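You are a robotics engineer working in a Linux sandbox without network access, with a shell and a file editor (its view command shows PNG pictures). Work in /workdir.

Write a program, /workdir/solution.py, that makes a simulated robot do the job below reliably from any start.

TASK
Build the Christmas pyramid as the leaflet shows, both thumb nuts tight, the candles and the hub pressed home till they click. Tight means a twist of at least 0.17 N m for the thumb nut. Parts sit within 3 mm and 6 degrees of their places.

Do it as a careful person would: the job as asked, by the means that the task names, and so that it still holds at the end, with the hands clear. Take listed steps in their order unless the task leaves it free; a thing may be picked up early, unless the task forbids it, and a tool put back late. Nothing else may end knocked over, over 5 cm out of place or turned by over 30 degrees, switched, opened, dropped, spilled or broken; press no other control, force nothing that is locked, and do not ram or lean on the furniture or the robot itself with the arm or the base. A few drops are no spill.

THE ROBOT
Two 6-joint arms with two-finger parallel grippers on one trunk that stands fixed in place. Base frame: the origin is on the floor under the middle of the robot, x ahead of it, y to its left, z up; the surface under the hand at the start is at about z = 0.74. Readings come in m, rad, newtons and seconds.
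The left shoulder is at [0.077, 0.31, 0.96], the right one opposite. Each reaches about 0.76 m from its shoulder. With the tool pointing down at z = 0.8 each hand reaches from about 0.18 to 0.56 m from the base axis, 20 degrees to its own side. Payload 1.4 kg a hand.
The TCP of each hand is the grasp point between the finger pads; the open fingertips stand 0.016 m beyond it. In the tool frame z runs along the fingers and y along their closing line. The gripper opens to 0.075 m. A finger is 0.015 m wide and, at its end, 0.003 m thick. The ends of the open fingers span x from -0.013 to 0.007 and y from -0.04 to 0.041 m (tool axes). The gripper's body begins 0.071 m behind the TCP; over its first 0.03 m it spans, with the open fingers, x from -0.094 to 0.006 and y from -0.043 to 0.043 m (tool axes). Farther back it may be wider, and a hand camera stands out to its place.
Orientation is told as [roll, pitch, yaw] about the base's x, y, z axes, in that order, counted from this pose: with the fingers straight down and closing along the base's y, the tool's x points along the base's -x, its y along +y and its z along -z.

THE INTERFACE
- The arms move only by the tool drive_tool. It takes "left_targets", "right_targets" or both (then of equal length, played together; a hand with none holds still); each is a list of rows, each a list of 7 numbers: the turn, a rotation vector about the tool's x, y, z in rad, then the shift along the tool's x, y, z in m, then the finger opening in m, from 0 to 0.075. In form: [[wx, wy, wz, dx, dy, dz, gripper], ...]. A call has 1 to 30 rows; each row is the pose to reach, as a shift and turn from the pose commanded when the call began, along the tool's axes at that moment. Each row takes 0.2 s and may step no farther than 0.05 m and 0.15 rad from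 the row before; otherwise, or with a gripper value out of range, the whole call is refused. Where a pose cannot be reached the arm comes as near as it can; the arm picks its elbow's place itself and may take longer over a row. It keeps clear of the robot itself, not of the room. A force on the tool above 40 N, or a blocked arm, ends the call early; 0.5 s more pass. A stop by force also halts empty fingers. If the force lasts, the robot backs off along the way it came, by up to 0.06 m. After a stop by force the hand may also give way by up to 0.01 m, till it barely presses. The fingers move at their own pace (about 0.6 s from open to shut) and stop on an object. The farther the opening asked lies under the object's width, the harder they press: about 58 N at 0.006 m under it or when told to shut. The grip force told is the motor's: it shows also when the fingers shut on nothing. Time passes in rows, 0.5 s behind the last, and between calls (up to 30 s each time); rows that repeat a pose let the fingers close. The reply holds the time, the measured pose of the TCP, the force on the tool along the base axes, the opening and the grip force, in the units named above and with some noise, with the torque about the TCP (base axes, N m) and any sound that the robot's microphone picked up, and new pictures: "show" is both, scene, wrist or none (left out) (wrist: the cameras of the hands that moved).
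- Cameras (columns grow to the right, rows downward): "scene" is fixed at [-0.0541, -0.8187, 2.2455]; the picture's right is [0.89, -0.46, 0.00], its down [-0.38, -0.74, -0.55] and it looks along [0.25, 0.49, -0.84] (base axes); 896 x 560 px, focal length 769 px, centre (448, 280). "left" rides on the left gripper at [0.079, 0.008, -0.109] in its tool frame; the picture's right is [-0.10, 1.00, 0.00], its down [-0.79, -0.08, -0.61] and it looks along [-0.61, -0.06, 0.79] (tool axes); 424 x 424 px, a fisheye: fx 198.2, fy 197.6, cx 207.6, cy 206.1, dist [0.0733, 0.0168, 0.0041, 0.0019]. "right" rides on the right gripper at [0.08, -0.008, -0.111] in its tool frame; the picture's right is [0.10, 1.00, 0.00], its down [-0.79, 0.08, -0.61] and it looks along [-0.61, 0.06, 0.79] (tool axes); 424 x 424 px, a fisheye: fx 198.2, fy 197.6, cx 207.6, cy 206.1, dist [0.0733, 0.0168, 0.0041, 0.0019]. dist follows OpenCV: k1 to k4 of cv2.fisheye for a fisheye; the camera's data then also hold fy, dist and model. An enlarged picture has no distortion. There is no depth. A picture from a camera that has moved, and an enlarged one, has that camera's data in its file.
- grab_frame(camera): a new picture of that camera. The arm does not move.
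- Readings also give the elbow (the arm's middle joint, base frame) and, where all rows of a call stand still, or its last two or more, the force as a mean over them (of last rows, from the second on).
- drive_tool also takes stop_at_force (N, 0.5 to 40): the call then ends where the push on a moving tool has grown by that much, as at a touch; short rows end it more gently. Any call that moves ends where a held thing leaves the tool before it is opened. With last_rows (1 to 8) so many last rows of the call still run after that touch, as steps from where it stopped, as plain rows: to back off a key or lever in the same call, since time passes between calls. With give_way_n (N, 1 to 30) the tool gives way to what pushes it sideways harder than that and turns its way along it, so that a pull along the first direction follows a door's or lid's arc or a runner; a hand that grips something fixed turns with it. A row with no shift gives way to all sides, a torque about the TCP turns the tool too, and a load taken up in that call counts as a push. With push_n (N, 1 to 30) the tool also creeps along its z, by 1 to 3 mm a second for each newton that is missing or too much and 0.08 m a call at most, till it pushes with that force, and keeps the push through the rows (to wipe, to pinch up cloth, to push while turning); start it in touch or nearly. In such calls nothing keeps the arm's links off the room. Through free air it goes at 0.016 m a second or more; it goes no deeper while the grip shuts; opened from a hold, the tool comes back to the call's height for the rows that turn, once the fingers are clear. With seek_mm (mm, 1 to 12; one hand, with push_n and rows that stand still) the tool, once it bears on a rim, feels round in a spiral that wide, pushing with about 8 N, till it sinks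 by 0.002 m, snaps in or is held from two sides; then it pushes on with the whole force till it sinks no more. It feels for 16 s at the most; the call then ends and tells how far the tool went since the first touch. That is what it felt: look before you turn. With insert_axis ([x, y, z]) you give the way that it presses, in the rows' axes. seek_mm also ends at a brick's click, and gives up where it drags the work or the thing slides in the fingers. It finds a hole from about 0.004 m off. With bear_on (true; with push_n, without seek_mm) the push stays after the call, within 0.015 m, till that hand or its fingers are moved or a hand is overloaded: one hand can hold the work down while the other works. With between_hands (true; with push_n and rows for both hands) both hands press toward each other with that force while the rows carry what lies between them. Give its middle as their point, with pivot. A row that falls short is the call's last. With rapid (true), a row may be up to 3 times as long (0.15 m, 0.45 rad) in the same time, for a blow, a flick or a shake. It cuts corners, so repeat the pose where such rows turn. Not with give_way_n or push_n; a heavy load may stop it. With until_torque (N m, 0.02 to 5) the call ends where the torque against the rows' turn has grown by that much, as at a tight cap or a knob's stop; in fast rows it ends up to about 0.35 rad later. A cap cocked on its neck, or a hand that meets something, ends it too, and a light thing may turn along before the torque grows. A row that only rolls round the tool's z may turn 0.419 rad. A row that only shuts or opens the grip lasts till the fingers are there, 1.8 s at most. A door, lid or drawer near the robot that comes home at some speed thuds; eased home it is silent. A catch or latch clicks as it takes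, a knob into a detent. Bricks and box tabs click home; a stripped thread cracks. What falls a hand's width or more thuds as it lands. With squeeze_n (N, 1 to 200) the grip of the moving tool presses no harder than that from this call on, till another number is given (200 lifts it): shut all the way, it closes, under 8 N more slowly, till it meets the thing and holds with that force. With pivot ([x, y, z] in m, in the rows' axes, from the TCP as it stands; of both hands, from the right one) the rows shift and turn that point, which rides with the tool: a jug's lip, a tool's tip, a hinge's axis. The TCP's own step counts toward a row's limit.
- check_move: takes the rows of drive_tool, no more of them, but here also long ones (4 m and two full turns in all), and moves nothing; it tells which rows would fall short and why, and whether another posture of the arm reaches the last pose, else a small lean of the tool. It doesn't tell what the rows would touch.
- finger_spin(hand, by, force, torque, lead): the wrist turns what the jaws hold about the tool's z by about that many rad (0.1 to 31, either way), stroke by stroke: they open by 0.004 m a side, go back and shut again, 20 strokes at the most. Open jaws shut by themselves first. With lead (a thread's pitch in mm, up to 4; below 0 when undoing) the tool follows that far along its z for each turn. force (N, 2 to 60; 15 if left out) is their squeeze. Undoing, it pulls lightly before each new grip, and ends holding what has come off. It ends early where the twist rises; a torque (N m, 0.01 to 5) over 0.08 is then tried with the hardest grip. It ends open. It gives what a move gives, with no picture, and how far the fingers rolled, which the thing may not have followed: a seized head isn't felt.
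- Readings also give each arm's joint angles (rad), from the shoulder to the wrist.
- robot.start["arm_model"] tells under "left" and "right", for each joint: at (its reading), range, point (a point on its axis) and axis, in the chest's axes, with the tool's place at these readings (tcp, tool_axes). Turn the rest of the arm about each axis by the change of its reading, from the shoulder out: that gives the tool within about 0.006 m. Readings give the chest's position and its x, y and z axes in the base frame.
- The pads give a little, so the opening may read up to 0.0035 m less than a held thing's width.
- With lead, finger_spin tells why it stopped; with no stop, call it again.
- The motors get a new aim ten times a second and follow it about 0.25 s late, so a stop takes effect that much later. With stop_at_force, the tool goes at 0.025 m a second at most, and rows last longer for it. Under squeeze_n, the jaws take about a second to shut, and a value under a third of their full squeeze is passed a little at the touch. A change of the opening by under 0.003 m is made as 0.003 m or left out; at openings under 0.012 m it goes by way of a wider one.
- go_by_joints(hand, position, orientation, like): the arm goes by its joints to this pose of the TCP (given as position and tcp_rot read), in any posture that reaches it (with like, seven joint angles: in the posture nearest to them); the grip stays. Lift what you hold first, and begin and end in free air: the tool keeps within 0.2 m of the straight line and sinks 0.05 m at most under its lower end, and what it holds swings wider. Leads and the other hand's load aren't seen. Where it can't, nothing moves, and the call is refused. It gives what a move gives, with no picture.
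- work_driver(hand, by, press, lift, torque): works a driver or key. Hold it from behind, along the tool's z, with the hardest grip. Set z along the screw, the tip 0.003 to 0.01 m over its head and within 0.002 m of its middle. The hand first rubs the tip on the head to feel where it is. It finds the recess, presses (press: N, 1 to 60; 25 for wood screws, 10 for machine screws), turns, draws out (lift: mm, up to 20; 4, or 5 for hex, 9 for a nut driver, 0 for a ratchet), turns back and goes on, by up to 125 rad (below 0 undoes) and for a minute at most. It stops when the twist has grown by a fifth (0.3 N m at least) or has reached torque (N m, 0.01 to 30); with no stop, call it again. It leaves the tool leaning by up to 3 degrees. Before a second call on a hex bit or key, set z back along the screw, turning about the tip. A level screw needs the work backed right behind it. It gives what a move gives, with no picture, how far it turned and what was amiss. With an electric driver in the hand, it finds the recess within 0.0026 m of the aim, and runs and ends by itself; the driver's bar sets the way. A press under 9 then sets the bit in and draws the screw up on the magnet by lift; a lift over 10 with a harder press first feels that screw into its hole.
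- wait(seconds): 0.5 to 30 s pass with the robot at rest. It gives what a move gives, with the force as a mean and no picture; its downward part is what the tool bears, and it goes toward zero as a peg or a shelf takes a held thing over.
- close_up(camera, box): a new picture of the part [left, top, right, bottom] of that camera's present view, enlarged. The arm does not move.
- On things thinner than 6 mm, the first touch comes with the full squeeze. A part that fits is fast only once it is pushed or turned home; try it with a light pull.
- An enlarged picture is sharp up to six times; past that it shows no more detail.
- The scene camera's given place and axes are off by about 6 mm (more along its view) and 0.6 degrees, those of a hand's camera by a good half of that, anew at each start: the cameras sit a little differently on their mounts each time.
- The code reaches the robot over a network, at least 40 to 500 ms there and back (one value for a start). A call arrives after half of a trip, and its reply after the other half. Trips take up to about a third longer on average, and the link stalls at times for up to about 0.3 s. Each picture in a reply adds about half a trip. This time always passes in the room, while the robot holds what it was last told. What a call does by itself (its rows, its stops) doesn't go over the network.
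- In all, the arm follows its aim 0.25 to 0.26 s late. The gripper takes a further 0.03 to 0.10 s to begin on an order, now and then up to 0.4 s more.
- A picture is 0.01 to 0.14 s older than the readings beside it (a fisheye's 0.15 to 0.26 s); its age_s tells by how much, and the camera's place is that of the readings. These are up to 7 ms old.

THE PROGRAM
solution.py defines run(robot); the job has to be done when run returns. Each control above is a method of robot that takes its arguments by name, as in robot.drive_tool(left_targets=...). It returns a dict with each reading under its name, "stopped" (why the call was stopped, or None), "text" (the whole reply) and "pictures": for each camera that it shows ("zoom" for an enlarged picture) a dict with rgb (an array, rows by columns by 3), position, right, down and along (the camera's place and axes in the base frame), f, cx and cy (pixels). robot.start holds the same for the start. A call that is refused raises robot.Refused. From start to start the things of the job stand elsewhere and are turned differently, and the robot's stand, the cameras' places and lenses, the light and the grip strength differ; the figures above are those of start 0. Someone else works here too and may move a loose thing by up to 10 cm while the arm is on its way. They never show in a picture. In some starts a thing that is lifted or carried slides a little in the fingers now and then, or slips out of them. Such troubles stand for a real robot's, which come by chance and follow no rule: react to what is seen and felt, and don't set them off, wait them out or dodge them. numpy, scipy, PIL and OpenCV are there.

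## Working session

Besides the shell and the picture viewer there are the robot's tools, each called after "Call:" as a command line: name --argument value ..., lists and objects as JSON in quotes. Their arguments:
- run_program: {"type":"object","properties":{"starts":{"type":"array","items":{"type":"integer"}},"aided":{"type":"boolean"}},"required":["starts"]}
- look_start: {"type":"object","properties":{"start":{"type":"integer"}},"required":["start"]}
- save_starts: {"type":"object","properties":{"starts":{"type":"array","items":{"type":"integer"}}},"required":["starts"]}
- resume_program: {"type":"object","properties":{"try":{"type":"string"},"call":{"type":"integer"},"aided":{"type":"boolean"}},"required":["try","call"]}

Start 0 reads:
t: 0.0
left_position: [0.2726, 0.4459, 0.9574]
left_tcp_rot: [0.016, 0.007, 0.005]
left_force: [-0.9, -0.5, 0.4]
left_wrist_torque: [0.0, 0.0, -0.02]
left_gripper_width: 0.0749
left_gripper_force: 0.0
left_joint angles: [-0.508, 0.091, 0.0, 1.822, 1.227, 1.588, -0.503]
left_elbow: [0.0979, 0.3209, 1.2229]
right_position: [0.3405, -0.2013, 0.9835]
right_tcp_rot: [0.011, -0.009, 0.002]
right_force: [-0.6, 0.0, -0.2]
right_wrist_torque: [0.0, 0.0, -0.01]
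right_gripper_width: 0.0749
right_gripper_force: 0.2
right_joint angles: [0.291, 0.246, 0.0, 1.532, 1.351, 1.562, 0.29]
right_elbow: [0.1409, -0.276, 1.216]
chest position: [-0.0, 0.0, 0.9602]
chest axes: [[1.0, 0.0, 0.0], [0.0, 1.0, 0.0], [0.0, 0.0, 1.0]]
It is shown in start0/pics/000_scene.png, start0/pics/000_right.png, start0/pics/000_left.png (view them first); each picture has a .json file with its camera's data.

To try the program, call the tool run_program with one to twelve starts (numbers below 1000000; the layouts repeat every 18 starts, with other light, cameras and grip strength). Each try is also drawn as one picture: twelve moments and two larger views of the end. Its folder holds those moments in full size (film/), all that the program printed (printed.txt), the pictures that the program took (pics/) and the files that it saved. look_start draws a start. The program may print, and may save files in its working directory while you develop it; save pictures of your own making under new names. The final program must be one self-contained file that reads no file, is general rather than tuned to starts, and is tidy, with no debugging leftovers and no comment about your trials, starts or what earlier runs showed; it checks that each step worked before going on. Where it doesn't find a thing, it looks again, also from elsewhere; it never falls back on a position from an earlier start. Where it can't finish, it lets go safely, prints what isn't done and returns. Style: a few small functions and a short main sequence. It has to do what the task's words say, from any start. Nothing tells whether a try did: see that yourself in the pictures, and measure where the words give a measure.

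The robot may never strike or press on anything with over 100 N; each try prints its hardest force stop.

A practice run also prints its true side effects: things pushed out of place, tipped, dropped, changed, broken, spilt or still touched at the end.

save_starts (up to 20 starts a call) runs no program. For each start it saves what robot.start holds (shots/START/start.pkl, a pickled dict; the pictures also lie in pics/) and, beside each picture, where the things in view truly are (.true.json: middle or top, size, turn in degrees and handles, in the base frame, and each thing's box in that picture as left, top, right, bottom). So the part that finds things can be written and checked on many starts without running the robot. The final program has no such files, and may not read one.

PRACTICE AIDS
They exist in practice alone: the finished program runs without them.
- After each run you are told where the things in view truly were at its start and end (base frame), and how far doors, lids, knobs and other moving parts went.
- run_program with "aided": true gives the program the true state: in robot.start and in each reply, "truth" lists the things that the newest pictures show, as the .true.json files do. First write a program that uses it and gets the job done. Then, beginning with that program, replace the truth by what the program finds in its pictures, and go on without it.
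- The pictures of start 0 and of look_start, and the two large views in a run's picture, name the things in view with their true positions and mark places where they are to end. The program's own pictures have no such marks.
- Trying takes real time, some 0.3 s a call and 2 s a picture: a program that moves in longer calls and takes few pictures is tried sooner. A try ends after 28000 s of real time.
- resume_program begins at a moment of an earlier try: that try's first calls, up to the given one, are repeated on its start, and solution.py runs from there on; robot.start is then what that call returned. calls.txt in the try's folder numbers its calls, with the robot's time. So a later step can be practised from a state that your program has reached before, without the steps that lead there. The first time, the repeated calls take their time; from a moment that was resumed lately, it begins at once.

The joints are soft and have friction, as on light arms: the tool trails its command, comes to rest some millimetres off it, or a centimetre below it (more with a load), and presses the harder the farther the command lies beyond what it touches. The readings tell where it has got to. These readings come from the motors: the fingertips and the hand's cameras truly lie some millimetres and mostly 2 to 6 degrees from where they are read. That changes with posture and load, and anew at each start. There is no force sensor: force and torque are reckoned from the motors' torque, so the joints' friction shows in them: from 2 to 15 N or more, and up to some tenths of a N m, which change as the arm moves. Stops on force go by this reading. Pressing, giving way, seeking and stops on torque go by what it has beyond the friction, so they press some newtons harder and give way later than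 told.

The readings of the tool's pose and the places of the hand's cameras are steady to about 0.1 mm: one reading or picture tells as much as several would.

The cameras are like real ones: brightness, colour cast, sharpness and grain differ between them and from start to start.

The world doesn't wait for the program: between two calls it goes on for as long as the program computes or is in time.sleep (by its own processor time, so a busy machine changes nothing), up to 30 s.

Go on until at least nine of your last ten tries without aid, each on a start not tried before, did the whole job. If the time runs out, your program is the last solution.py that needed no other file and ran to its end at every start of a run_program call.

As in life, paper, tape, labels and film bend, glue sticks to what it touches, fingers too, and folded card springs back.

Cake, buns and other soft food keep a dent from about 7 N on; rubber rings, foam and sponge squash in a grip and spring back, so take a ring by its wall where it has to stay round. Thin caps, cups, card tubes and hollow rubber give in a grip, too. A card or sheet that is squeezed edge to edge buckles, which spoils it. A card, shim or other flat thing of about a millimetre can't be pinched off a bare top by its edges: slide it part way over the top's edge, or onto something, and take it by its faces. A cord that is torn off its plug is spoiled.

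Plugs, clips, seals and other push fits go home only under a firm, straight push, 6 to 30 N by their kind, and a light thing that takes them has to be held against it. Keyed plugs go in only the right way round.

```bash
cd /workdir; ls -laR . | head -50; cat start0/pics/*.json
```

```text
.:
total 16
drwxr-xr-x  4 agent agent 4096 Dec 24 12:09 .
drwxr-xr-x 22 root  root  4096 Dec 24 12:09 ..
drwxr-xr-x  2 agent agent 4096 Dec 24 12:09 pics
drwxr-xr-x  3 agent agent 4096 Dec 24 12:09 start0

./pics:
total 8
drwxr-xr-x 2 agent agent 4096 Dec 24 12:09 .
drwxr-xr-x 4 agent agent 4096 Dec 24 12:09 ..

./start0:
total 12
drwxr-xr-x 3 agent agent 4096 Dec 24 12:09 .
drwxr-xr-x 4 agent agent 4096 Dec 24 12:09 ..
drwxr-xr-x 2 agent agent 4096 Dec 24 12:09 pics

./start0/pics:
total 1256
drwxr-xr-x 2 agent agent   4096 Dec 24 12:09 .
drwxr-xr-x 3 agent agent   4096 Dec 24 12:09 ..
-rw-r--r-- 1 agent agent    273 Jan  1  1970 000_left.json
-rw-r--r-- 1 agent agent 253138 Jan  1  1970 000_left.png
-rw-r--r-- 1 agent agent    271 Jan  1  1970 000_right.json
-rw-r--r-- 1 agent agent 243850 Jan  1  1970 000_right.png
-rw-r--r-- 1 agent agent    199 Jan  1  1970 000_scene.json
-rw-r--r-- 1 agent agent 763472 Jan  1  1970 000_scene.png
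{"position": [0.1946, 0.451, 1.0674], "right": [0.0921, 0.9956, 0.0142], "down": [0.7914, -0.0818, 0.6058], "along": [0.6043, -0.0446, -0.7955], "f": 198.2, "cx": 207.6, "cy": 206.1, "fy": 197.6, "dist": [0.0733, 0.0168, 0.0041, 0.0019], "model": "fisheye", "age_s": 0.168}{"position": [0.2588, -0.2102, 1.0937], "right": [-0.0991, 0.995, 0.009], "down": [0.7815, 0.0722, 0.6197], "along": [0.616, 0.0684, -0.7848], "f": 198.2, "cx": 207.6, "cy": 206.1, "fy": 197.6, "dist": [0.0733, 0.0168, 0.0041, 0.0019], "model": "fisheye", "age_s": 0.194}{"position": [-0.0541, -0.8187, 2.2455], "right": [0.8883, -0.4593, 0.0], "down": [-0.3841, -0.7429, -0.5482], "along": [0.2518, 0.4869, -0.8364], "f": 769.3, "cx": 448.0, "cy": 280.0, "age_s": 0.04}
```

View /workdir/start0/pics/000_scene.png

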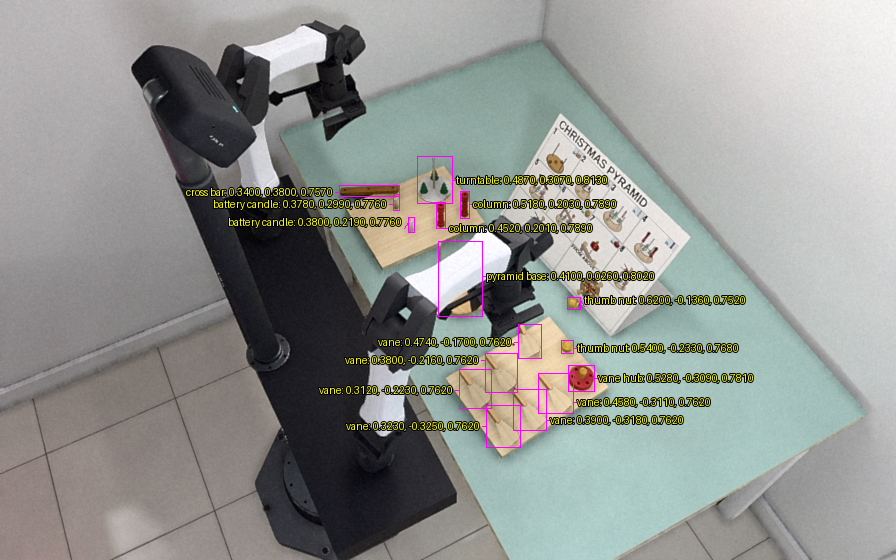

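View /workdir/start0/pics/000_right.png

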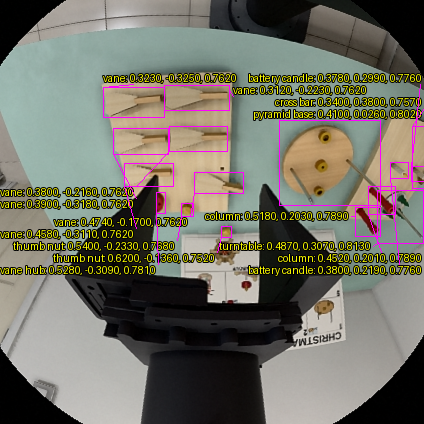

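View /workdir/start0/pics/000_left.png

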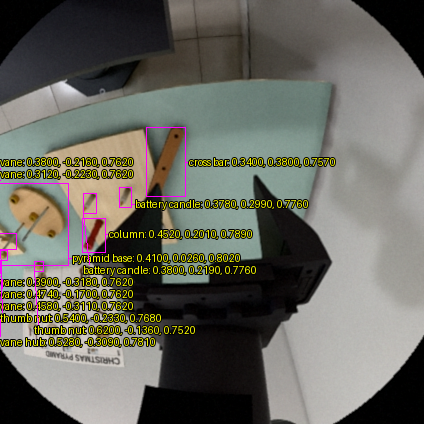

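Call:
save_starts --starts '[0,1,2,3,4,5,6,7,8,9,10,11,12,13,14,15,16,17]'

```text
shots/0: start.pkl, pics/000_scene.true.json, pics/000_right.true.json, pics/000_left.true.json
shots/1: start.pkl, pics/000_scene.true.json, pics/000_right.true.json, pics/000_left.true.json
shots/2: start.pkl, pics/000_scene.true.json, pics/000_right.true.json, pics/000_left.true.json
shots/3: start.pkl, pics/000_scene.true.json, pics/000_right.true.json, pics/000_left.true.json
shots/4: start.pkl, pics/000_scene.true.json, pics/000_right.true.json, pics/000_left.true.json
shots/5: start.pkl, pics/000_scene.true.json, pics/000_right.true.json, pics/000_left.true.json
shots/6: start.pkl, pics/000_scene.true.json, pics/000_right.true.json, pics/000_left.true.json
shots/7: start.pkl, pics/000_scene.true.json, pics/000_right.true.json, pics/000_left.true.json
shots/8: start.pkl, pics/000_scene.true.json, pics/000_right.true.json, pics/000_left.true.json
shots/9: start.pkl, pics/000_scene.true.json, pics/000_right.true.json, pics/000_left.true.json
shots/10: start.pkl, pics/000_scene.true.json, pics/000_right.true.json, pics/000_left.true.json
shots/11: start.pkl, pics/000_scene.true.json, pics/000_right.true.json, pics/000_left.true.json
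shots/12: start.pkl, pics/000_scene.true.json, pics/000_right.true.json, pics/000_left.true.json
shots/13: start.pkl, pics/000_scene.true.json, pics/000_right.true.json, pics/000_left.true.json
shots/14: start.pkl, pics/000_scene.true.json, pics/000_right.true.json, pics/000_left.true.json
shots/15: start.pkl, pics/000_scene.true.json, pics/000_right.true.json, pics/000_left.true.json
shots/16: start.pkl, pics/000_scene.true.json, pics/000_right.true.json, pics/000_left.true.json
shots/17: start.pkl, pics/000_scene.true.json, pics/000_right.true.json, pics/000_left.true.json
```

```bash
cd /workdir; nproc; free -g; python3 -c "
import sys; print(sys.version)
import numpy, scipy, cv2, PIL; print(numpy.__version__, scipy.__version__, cv2.__version__, PIL.__version__)"; pip list 2>/dev/null | head -50; which gcc g++ cc
```

```text
2
               total        used        free      shared  buff/cache   available
Mem:               3           0           3           0           0           3
Swap:              0           0           0
3.13.15 (main, Aug  5 2026, 12:25:43) [GCC 15.3.0]
2.3.5 1.16.1 4.12.0 12.3.0which: no gcc in (/usr/local/sbin:/usr/local/bin:/usr/sbin:/usr/bin:/sbin:/bin)
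which: no g++ in (/usr/local/sbin:/usr/local/bin:/usr/sbin:/usr/bin:/sbin:/bin)
which: no cc in (/usr/local/sbin:/usr/local/bin:/usr/sbin:/usr/bin:/sbin:/bin)
```

```bash
cd /workdir; ls shots/0/pics; cat shots/0/pics/000_scene.true.json; echo; python3 -c "
import pickle
d=pickle.load(open('shots/0/start.pkl','rb'))
for k,v in d.items():
    if k=='pictures':
        for c,p in v.items(): print(c,{a:(b if a!='rgb' else b.shape) for a,b in p.items()})
    else: print(k,':',v)
"
```

```text
000_left.json
000_left.png
000_left.true.json
000_right.json
000_right.png
000_right.true.json
000_scene.json
000_scene.png
000_scene.true.json
{"time_s": 0.0, "things": [{"name": "pyramid base", "centre": [0.41, 0.026, 0.802], "size": [0.155, 0.155, 0.124], "yaw": -72.0, "tilt": 0, "foot_top_z": [0.74, 0.864], "box": [438, 241, 482, 316]}, {"name": "turntable", "centre": [0.487, 0.307, 0.813], "size": [0.087, 0.087, 0.134], "yaw": -88.0, "tilt": 0, "foot_top_z": [0.746, 0.88], "box": [417, 156, 452, 203]}, {"name": "column", "centre": [0.452, 0.201, 0.789], "size": [0.02, 0.02, 0.086], "yaw": -88.0, "tilt": 0, "foot_top_z": [0.746, 0.832], "box": [436, 202, 445, 228]}, {"name": "column", "centre": [0.518, 0.203, 0.789], "size": [0.02, 0.02, 0.086], "yaw": -88.0, "tilt": 0, "foot_top_z": [0.746, 0.832], "box": [460, 191, 469, 218]}, {"name": "cross bar", "centre": [0.34, 0.38, 0.757], "size": [0.152, 0.024, 0.01], "yaw": 150.0, "tilt": 15, "foot_top_z": [0.739, 0.775], "box": [339, 185, 399, 196]}, {"name": "vane", "centre": [0.312, -0.223, 0.762], "size": [0.094, 0.036, 0.035], "yaw": -84.0, "tilt": 0, "foot_top_z": [0.745, 0.78], "box": [459, 369, 491, 408]}, {"name": "vane", "centre": [0.323, -0.325, 0.762], "size": [0.094, 0.036, 0.035], "yaw": -84.0, "tilt": 0, "foot_top_z": [0.745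, 0.78], "box": [486, 405, 520, 447]}, {"name": "vane", "centre": [0.38, -0.216, 0.762], "size": [0.094, 0.036, 0.035], "yaw": -84.0, "tilt": 0, "foot_top_z": [0.745, 0.78], "box": [485, 353, 517, 392]}, {"name": "vane", "centre": [0.39, -0.318, 0.762], "size": [0.094, 0.036, 0.035], "yaw": -84.0, "tilt": 0, "foot_top_z": [0.745, 0.78], "box": [513, 389, 546, 430]}, {"name": "vane", "centre": [0.474, -0.17, 0.762], "size": [0.094, 0.036, 0.035], "yaw": -99.0, "tilt": 0, "foot_top_z": [0.745, 0.78], "box": [518, 324, 541, 358]}, {"name": "vane", "centre": [0.458, -0.311, 0.762], "size": [0.094, 0.036, 0.035], "yaw": -84.0, "tilt": 0, "foot_top_z": [0.745, 0.78], "box": [538, 373, 573, 413]}, {"name": "thumb nut", "centre": [0.54, -0.233, 0.768], "size": [0.024, 0.024, 0.025], "yaw": -49.0, "tilt": 0, "foot_top_z": [0.756, 0.781], "box": [561, 340, 573, 353]}, {"name": "battery candle", "centre": [0.378, 0.299, 0.776], "size": [0.012, 0.012, 0.065], "yaw": -88.0, "tilt": 0, "foot_top_z": [0.744, 0.809], "box": [393, 194, 399, 210]}, {"name": "thumb nut", "centre": [0.62, -0.136, 0.752], "size": [0.024, 0.024, 0.025], "yaw": 39.0, "tilt": 90, "foot_top_z": [0.736, 0.769], "box": [567, 297, 580, 309]}, {"name": "battery candle", "centre": [0.38, 0.219, 0.776], "size": [0.012, 0.012, 0.065], "yaw": -88.0, "tilt": 0, "foot_top_z": [0.744, 0.809], "box": [408, 217, 414, 232]}, {"name": "vane hub", "centre": [0.528, -0.309, 0.781], "size": [0.053, 0.054, 0.05], "yaw": -84.0, "tilt": 0, "foot_top_z": [0.756, 0.806], "box": [568, 365, 594, 391]}]}
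stopped : None
text : t: 0.0
left_position: [0.2726, 0.4459, 0.9574]
left_tcp_rot: [0.016, 0.007, 0.005]
left_force: [-0.9, -0.5, 0.4]
left_wrist_torque: [0.0, 0.0, -0.02]
left_gripper_width: 0.0749
left_gripper_force: 0.0
left_joint angles: [-0.508, 0.091, 0.0, 1.822, 1.227, 1.588, -0.503]
left_elbow: [0.0979, 0.3209, 1.2229]
right_position: [0.3405, -0.2013, 0.9835]
right_tcp_rot: [0.011, -0.009, 0.002]
right_force: [-0.6, 0.0, -0.2]
right_wrist_torque: [0.0, 0.0, -0.01]
right_gripper_width: 0.0749
right_gripper_force: 0.2
right_joint angles: [0.291, 0.246, 0.0, 1.532, 1.351, 1.562, 0.29]
right_elbow: [0.1409, -0.276, 1.216]
chest position: [-0.0, 0.0, 0.9602]
chest axes: [[1.0, 0.0, 0.0], [0.0, 1.0, 0.0], [0.0, 0.0, 1.0]]
t : 0.0
left_position : [0.2726, 0.4459, 0.9574]
left_tcp_rot : [0.016, 0.007, 0.005]
left_force : [-0.9, -0.5, 0.4]
left_wrist_torque : [0.0, 0.0, -0.02]
left_gripper_width : 0.0749
left_gripper_force : 0.0
left_joint angles : [-0.508, 0.091, 0.0, 1.822, 1.227, 1.588, -0.503]
left_elbow : [0.0979, 0.3209, 1.2229]
right_position : [0.3405, -0.2013, 0.9835]
right_tcp_rot : [0.011, -0.009, 0.002]
right_force : [-0.6, 0.0, -0.2]
right_wrist_torque : [0.0, 0.0, -0.01]
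right_gripper_width : 0.0749
right_gripper_force : 0.2
right_joint angles : [0.291, 0.246, 0.0, 1.532, 1.351, 1.562, 0.29]
right_elbow : [0.1409, -0.276, 1.216]
chest position : [-0.0, 0.0, 0.9602]
chest axes : [[1.0, 0.0, 0.0], [0.0, 1.0, 0.0], [0.0, 0.0, 1.0]]
scene {'position': array([-0.0541, -0.8187,  2.2455]), 'right': array([ 0.8883, -0.4593,  0.    ]), 'down': array([-0.3841, -0.7429, -0.5482]), 'along': array([ 0.2518,  0.4869, -0.8364]), 'f': 769.3, 'cx': 448.0, 'cy': 280.0, 'age_s': 0.04, 'rgb': (560, 896, 3)}
right {'position': array([ 0.2588, -0.2102,  1.0937]), 'right': array([-0.0991,  0.995 ,  0.009 ]), 'down': array([0.7815, 0.0722, 0.6197]), 'along': array([ 0.616 ,  0.0684, -0.7848]), 'f': 198.2, 'cx': 207.6, 'cy': 206.1, 'fy': 197.6, 'dist': array([0.0733, 0.0168, 0.0041, 0.0019]), 'model': 'fisheye', 'age_s': 0.194, 'rgb': (424, 424, 3)}
left {'position': array([0.1946, 0.451 , 1.0674]), 'right': array([0.0921, 0.9956, 0.0142]), 'down': array([ 0.7914, -0.0818,  0.6058]), 'along': array([ 0.6043, -0.0446, -0.7955]), 'f': 198.2, 'cx': 207.6, 'cy': 206.1, 'fy': 197.6, 'dist': array([0.0733, 0.0168, 0.0041, 0.0019]), 'model': 'fisheye', 'age_s': 0.168, 'rgb': (424, 424, 3)}
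arm_model : {'left': {'at': [-0.50754, 0.09111, 0.0, 1.82143, 1.22766, 1.58842, -0.50213], 'range': [[-2.58309, 3.01942], [-1.53589, 2.05949], [0.0, 0.0], [0.03491, 3.05433], [-1.53589, 1.53589], [0.03491, 3.10669], [-2.05949, 2.05949]], 'point': [[0.06, 0.3, -0.0409], [0.0775, 0.3097, 0.0], [0.0775, 0.3097, 0.0], [0.0985, 0.3214, 0.2629], [0.3178, 0.4434, 0.2373], [0.3524, 0.4626, 0.1634], [0.3176, 0.444, 0.128]], 'axis': [[0.0, 0.0, -1.0], [-0.4861, 0.8739, 0.0], [0.0, 0.0, 0.0], [-0.4861, 0.8739, 0.0], [-0.4861, 0.8739, 0.0], [0.8739, 0.4861, 0.0014], [0.0073, -0.016, 0.9998]], 'slides': [False, False, False, False, False, False, False], 'tcp': [0.2727, 0.4458, -0.0026], 'tool_axes': [[-1.0, -0.0056, 0.0072], [-0.0055, 0.9999, 0.0161], [-0.0073, 0.016, -0.9998]]}, 'right': {'at': [0.29147, 0.24662, 0.0, 1.53292, 1.35088, 1.56259, 0.28972], 'range': [[-2.58309, 3.01942], [-1.53589, 2.05949], [0.0, 0.0], [0.03491, 3.05433], [-1.53589, 1.53589], [0.03491, 3.10669], [-2.05949, 2.05949]], 'point': [[0.06, -0.3, -0.0409], [0.0791, -0.2942, 0.0], [0.0791, -0.2942, 0.0], [0.1409, -0.2757, 0.256], [0.3824, -0.2033, 0.264], [0.421, -0.1917, 0.1904], [0.3835, -0.2026, 0.1547]], 'axis': [[0.0, 0.0, 1.0], [-0.2874, 0.9578, 0.0], [0.0, 0.0, 0.0], [-0.2874, 0.9578, 0.0], [-0.2874, 0.9578, 0.0], [-0.9578, -0.2874, -0.0113], [0.0084, 0.0111, -0.9999]], 'slides': [False, False, False, False, False, False, False], 'tcp': [0.3406, -0.2013, 0.0233], 'tool_axes': [[-1.0, -0.0017, -0.0084], [-0.0018, 0.9999, 0.0111], [0.0084, 0.0111, -0.9999]]}}
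```

```bash
cd /workdir; python3 -c "
from PIL import Image
for g in range(3):
    W=Image.new('RGB',(896*2,560*3))
    for i in range(6):
        W.paste(Image.open(f'shots/{g*6+i}/pics/000_scene.png'),((i%2)*896,(i//2)*560))
    W.save(f'/tmp/m{g}.png')
"
```

```text
(no output)
```

View /tmp/m0.png

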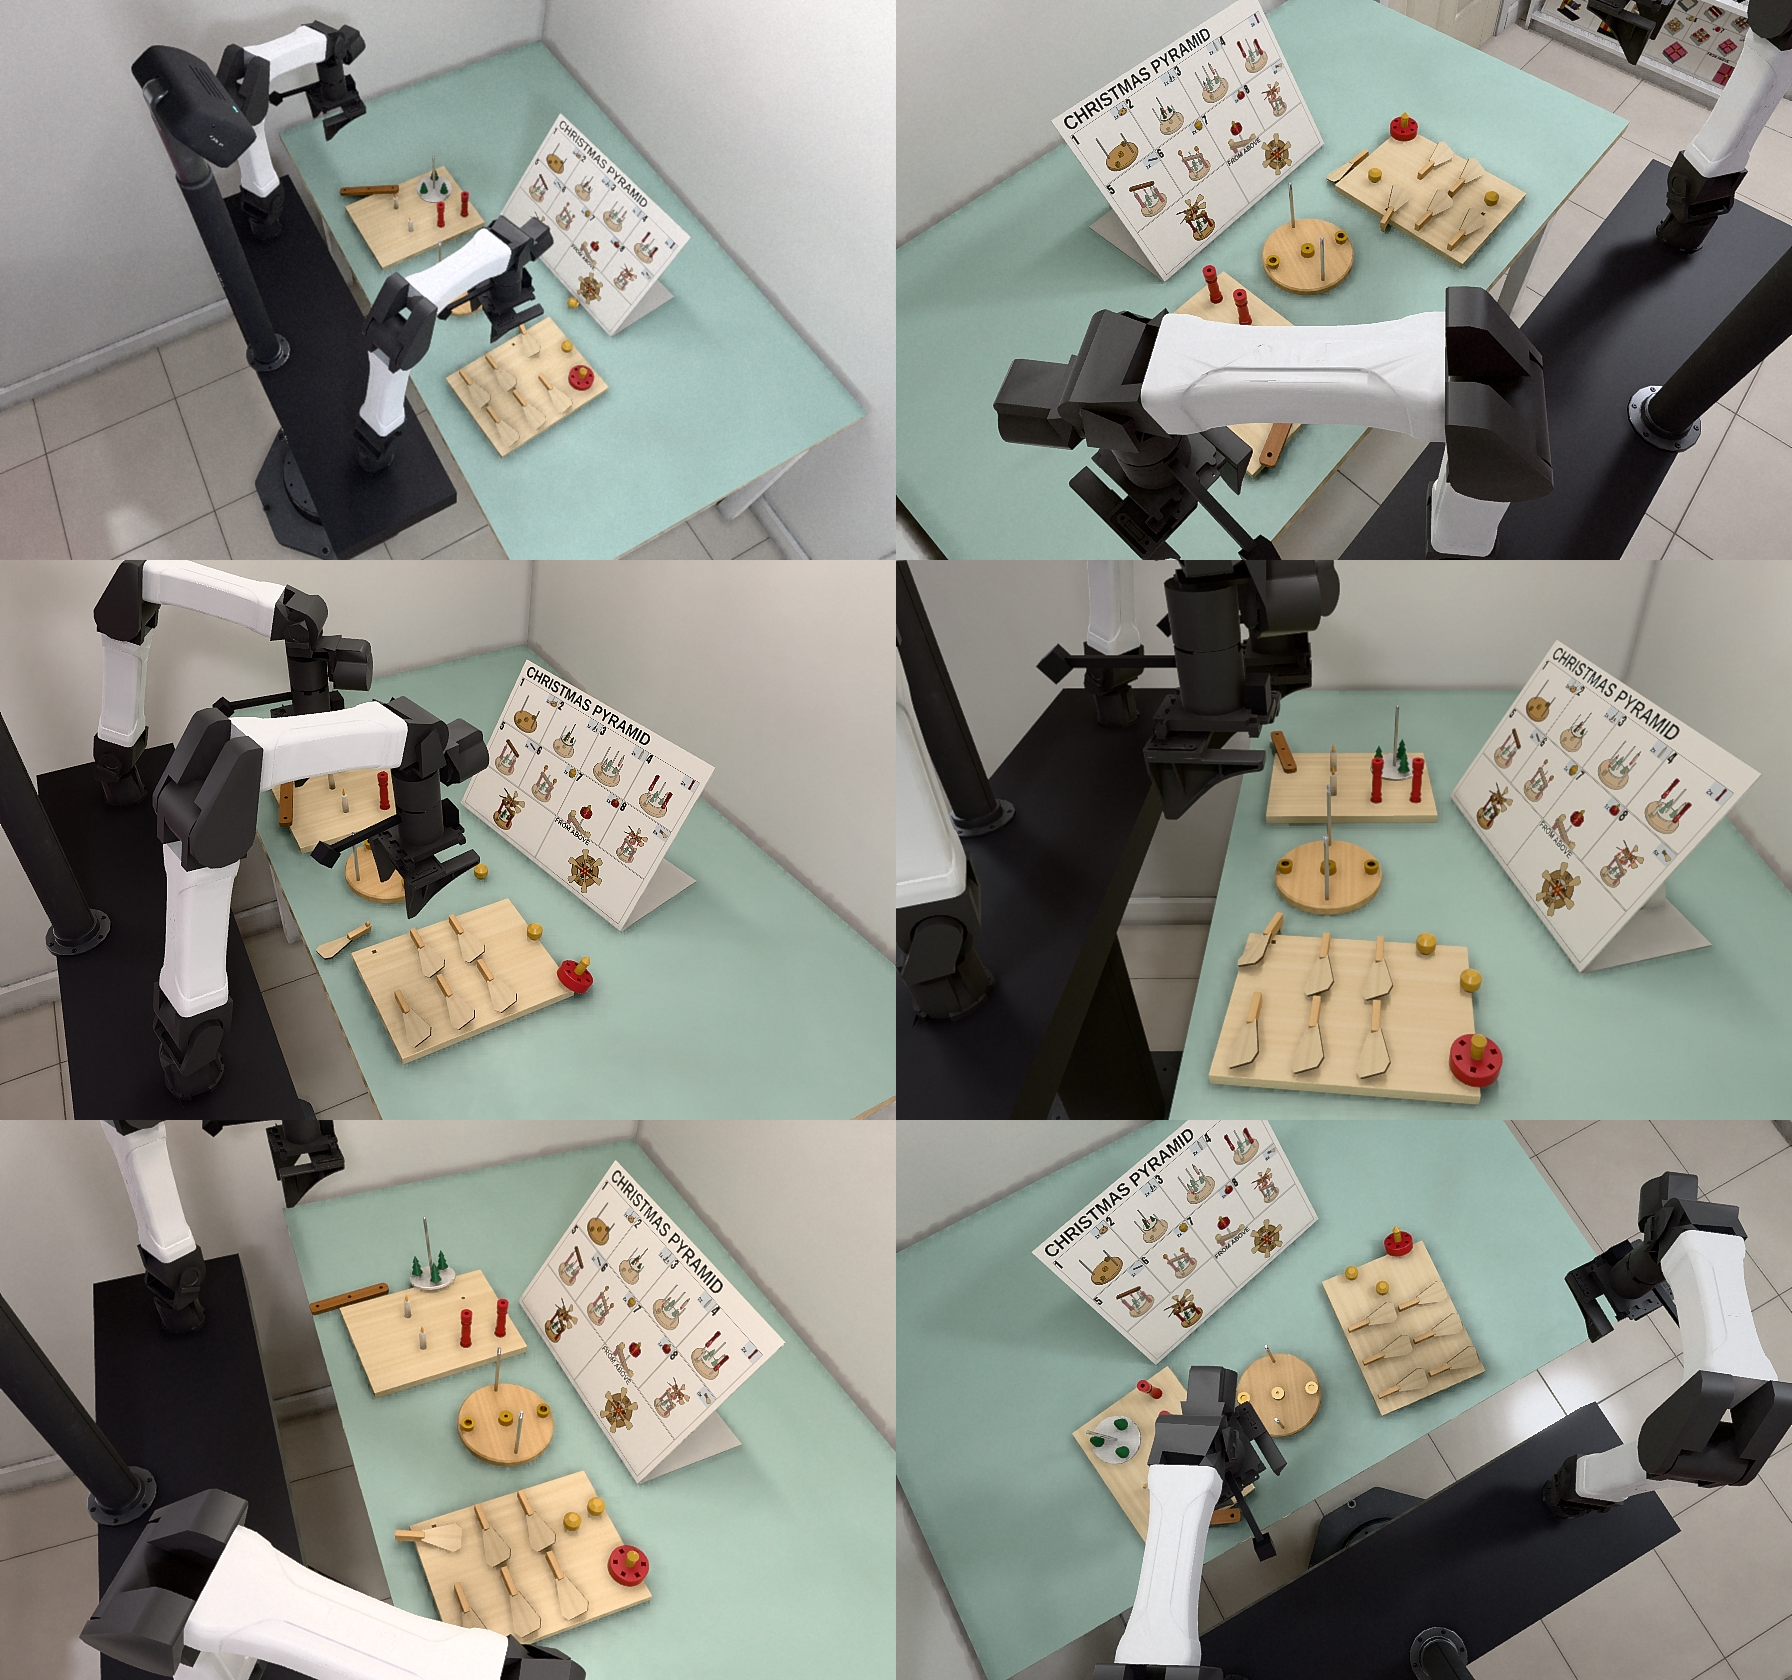

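```bash
cd /workdir; cat > solution.py <<'E'
from PIL import Image
def run(robot):
    r=robot.close_up(camera='scene',box=[500,100,700,340])
    print(r['text']); print({k:v for k,v in r['pictures']['zoom'].items() if k!='rgb'}, r['pictures']['zoom']['rgb'].shape)
    r=robot.close_up(camera='scene',box=[510,110,630,230])
    r=robot.close_up(camera='scene',box=[570,170,690,290])
    r=robot.close_up(camera='scene',box=[520,200,640,320])
    r=robot.close_up(camera='scene',box=[340,140,490,290])
    r=robot.close_up(camera='scene',box=[450,310,600,460])
    r=robot.close_up(camera='right',box=[270,110,390,230])
    print(r['text']); print({k:v for k,v in r['pictures']['zoom'].items() if k!='rgb'}, r['pictures']['zoom']['rgb'].shape)
    r=robot.close_up(camera='right',box=[90,70,250,230])
E
```

```text
(no output)
```

Call:
run_program --starts '[0]'

```text
start 0: the program ran to its end; ended at 2 s after 8 calls; force stops 0; side effects: none; picture: runs/002_start0/film.png
truly, at the start (base frame, m): pyramid base middle [0.41, 0.026, 0.802], turned -72.0 degrees; turntable middle [0.487, 0.307, 0.813], turned -88.0 degrees; column middle [0.452, 0.201, 0.789], turned -88.0 degrees; column middle [0.518, 0.203, 0.789], turned -88.0 degrees; cross bar middle [0.34, 0.38, 0.757], turned 150.0 degrees; vane middle [0.312, -0.223, 0.762], turned -84.0 degrees; vane middle [0.323, -0.325, 0.762], turned -84.0 degrees; vane middle [0.38, -0.216, 0.762], turned -84.0 degrees; vane middle [0.39, -0.318, 0.762], turned -84.0 degrees; vane middle [0.474, -0.17, 0.762], turned -99.0 degrees; vane middle [0.458, -0.311, 0.762], turned -84.0 degrees; thumb nut middle [0.54, -0.233, 0.768], turned -49.0 degrees; battery candle middle [0.378, 0.299, 0.776],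 turned -88.0 degrees; thumb nut middle [0.62, -0.136, 0.752], turned 39.0 degrees; battery candle middle [0.38, 0.219, 0.776], turned -88.0 degrees; vane hub middle [0.528, -0.309, 0.781], turned -84.0 degrees
truly, at the end (base frame, m): pyramid base middle [0.41, 0.026, 0.802], turned -72.0 degrees; turntable middle [0.487, 0.307, 0.813], turned -88.0 degrees; column middle [0.452, 0.201, 0.789], turned -88.0 degrees; column middle [0.518, 0.203, 0.789], turned -88.0 degrees; cross bar middle [0.34, 0.38, 0.757], turned 150.0 degrees; vane middle [0.312, -0.223, 0.762], turned -84.0 degrees; vane middle [0.323, -0.325, 0.762], turned -84.0 degrees; vane middle [0.38, -0.216, 0.762], turned -84.0 degrees; vane middle [0.39, -0.318, 0.762], turned -84.0 degrees; vane middle [0.474, -0.17, 0.762], turned -99.0 degrees; vane middle [0.458, -0.311, 0.762], turned -84.0 degrees; thumb nut middle [0.54, -0.233, 0.768], turned -49.0 degrees; battery candle middle [0.378, 0.299, 0.776], turned -88.0 degrees; thumb nut middle [0.62, -0.136, 0.752], turned 39.0 degrees; battery candle middle [0.38, 0.219, 0.776], turned -88.0 degrees; vane hub middle [0.528, -0.309, 0.781], turned -84.0 degrees
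2.33 times; it has an f, cx and cy of its own
{'position': array([-0.0541, -0.8187,  2.2455]), 'right': array([ 0.8883, -0.4593,  0.    ]), 'down': array([-0.3841, -0.7429, -0.5482]), 'along': array([ 0.2518,  0.4869, -0.8364]), 'f': 1795.0, 'cx': 93.3, 'cy': 420.0, 'age_s': 0.036} (560, 896, 3)
2.29 times; it has an f, cx and cy of its own
{'position': array([ 0.2589, -0.2103,  1.0937]), 'right': array([-0.0984,  0.9951,  0.0093]), 'down': array([0.7815, 0.0715, 0.6198]), 'along': array([ 0.6161,  0.0682, -0.7847]), 'f': 453.8, 'cx': -147.3, 'cy': 327.7, 'age_s': 0.21} (424, 424, 3)
```

```bash
cd /workdir; ls -R runs | head -60; cat runs/002_start0/calls.txt
```

```text
runs:
002_start0

runs/002_start0:
calls.txt
film
film.png
pics
printed.txt
solution.py

runs/002_start0/film:
00_0s.png
01_0s.png
02_0s.png
03_0s.png
04_0s.png
05_0s.png
06_2s.png
07_2s.png
08_2s.png
09_2s.png
10_2s.png
11_2s.png

runs/002_start0/pics:
000_left.json
000_left.png
000_right.json
000_right.png
000_scene.json
000_scene.png
001_zoom.json
001_zoom.png
002_zoom.json
002_zoom.png
003_zoom.json
003_zoom.png
004_zoom.json
004_zoom.png
005_zoom.json
005_zoom.png
006_zoom.json
006_zoom.png
007_zoom.json
007_zoom.png
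008_zoom.json
008_zoom.png
1 0.1 s close_up
2 0.4 s close_up
3 0.8 s close_up
4 1.1 s close_up
5 1.4 s close_up
6 1.7 s close_up
7 2.0 s close_up
8 2.3 s close_up
```

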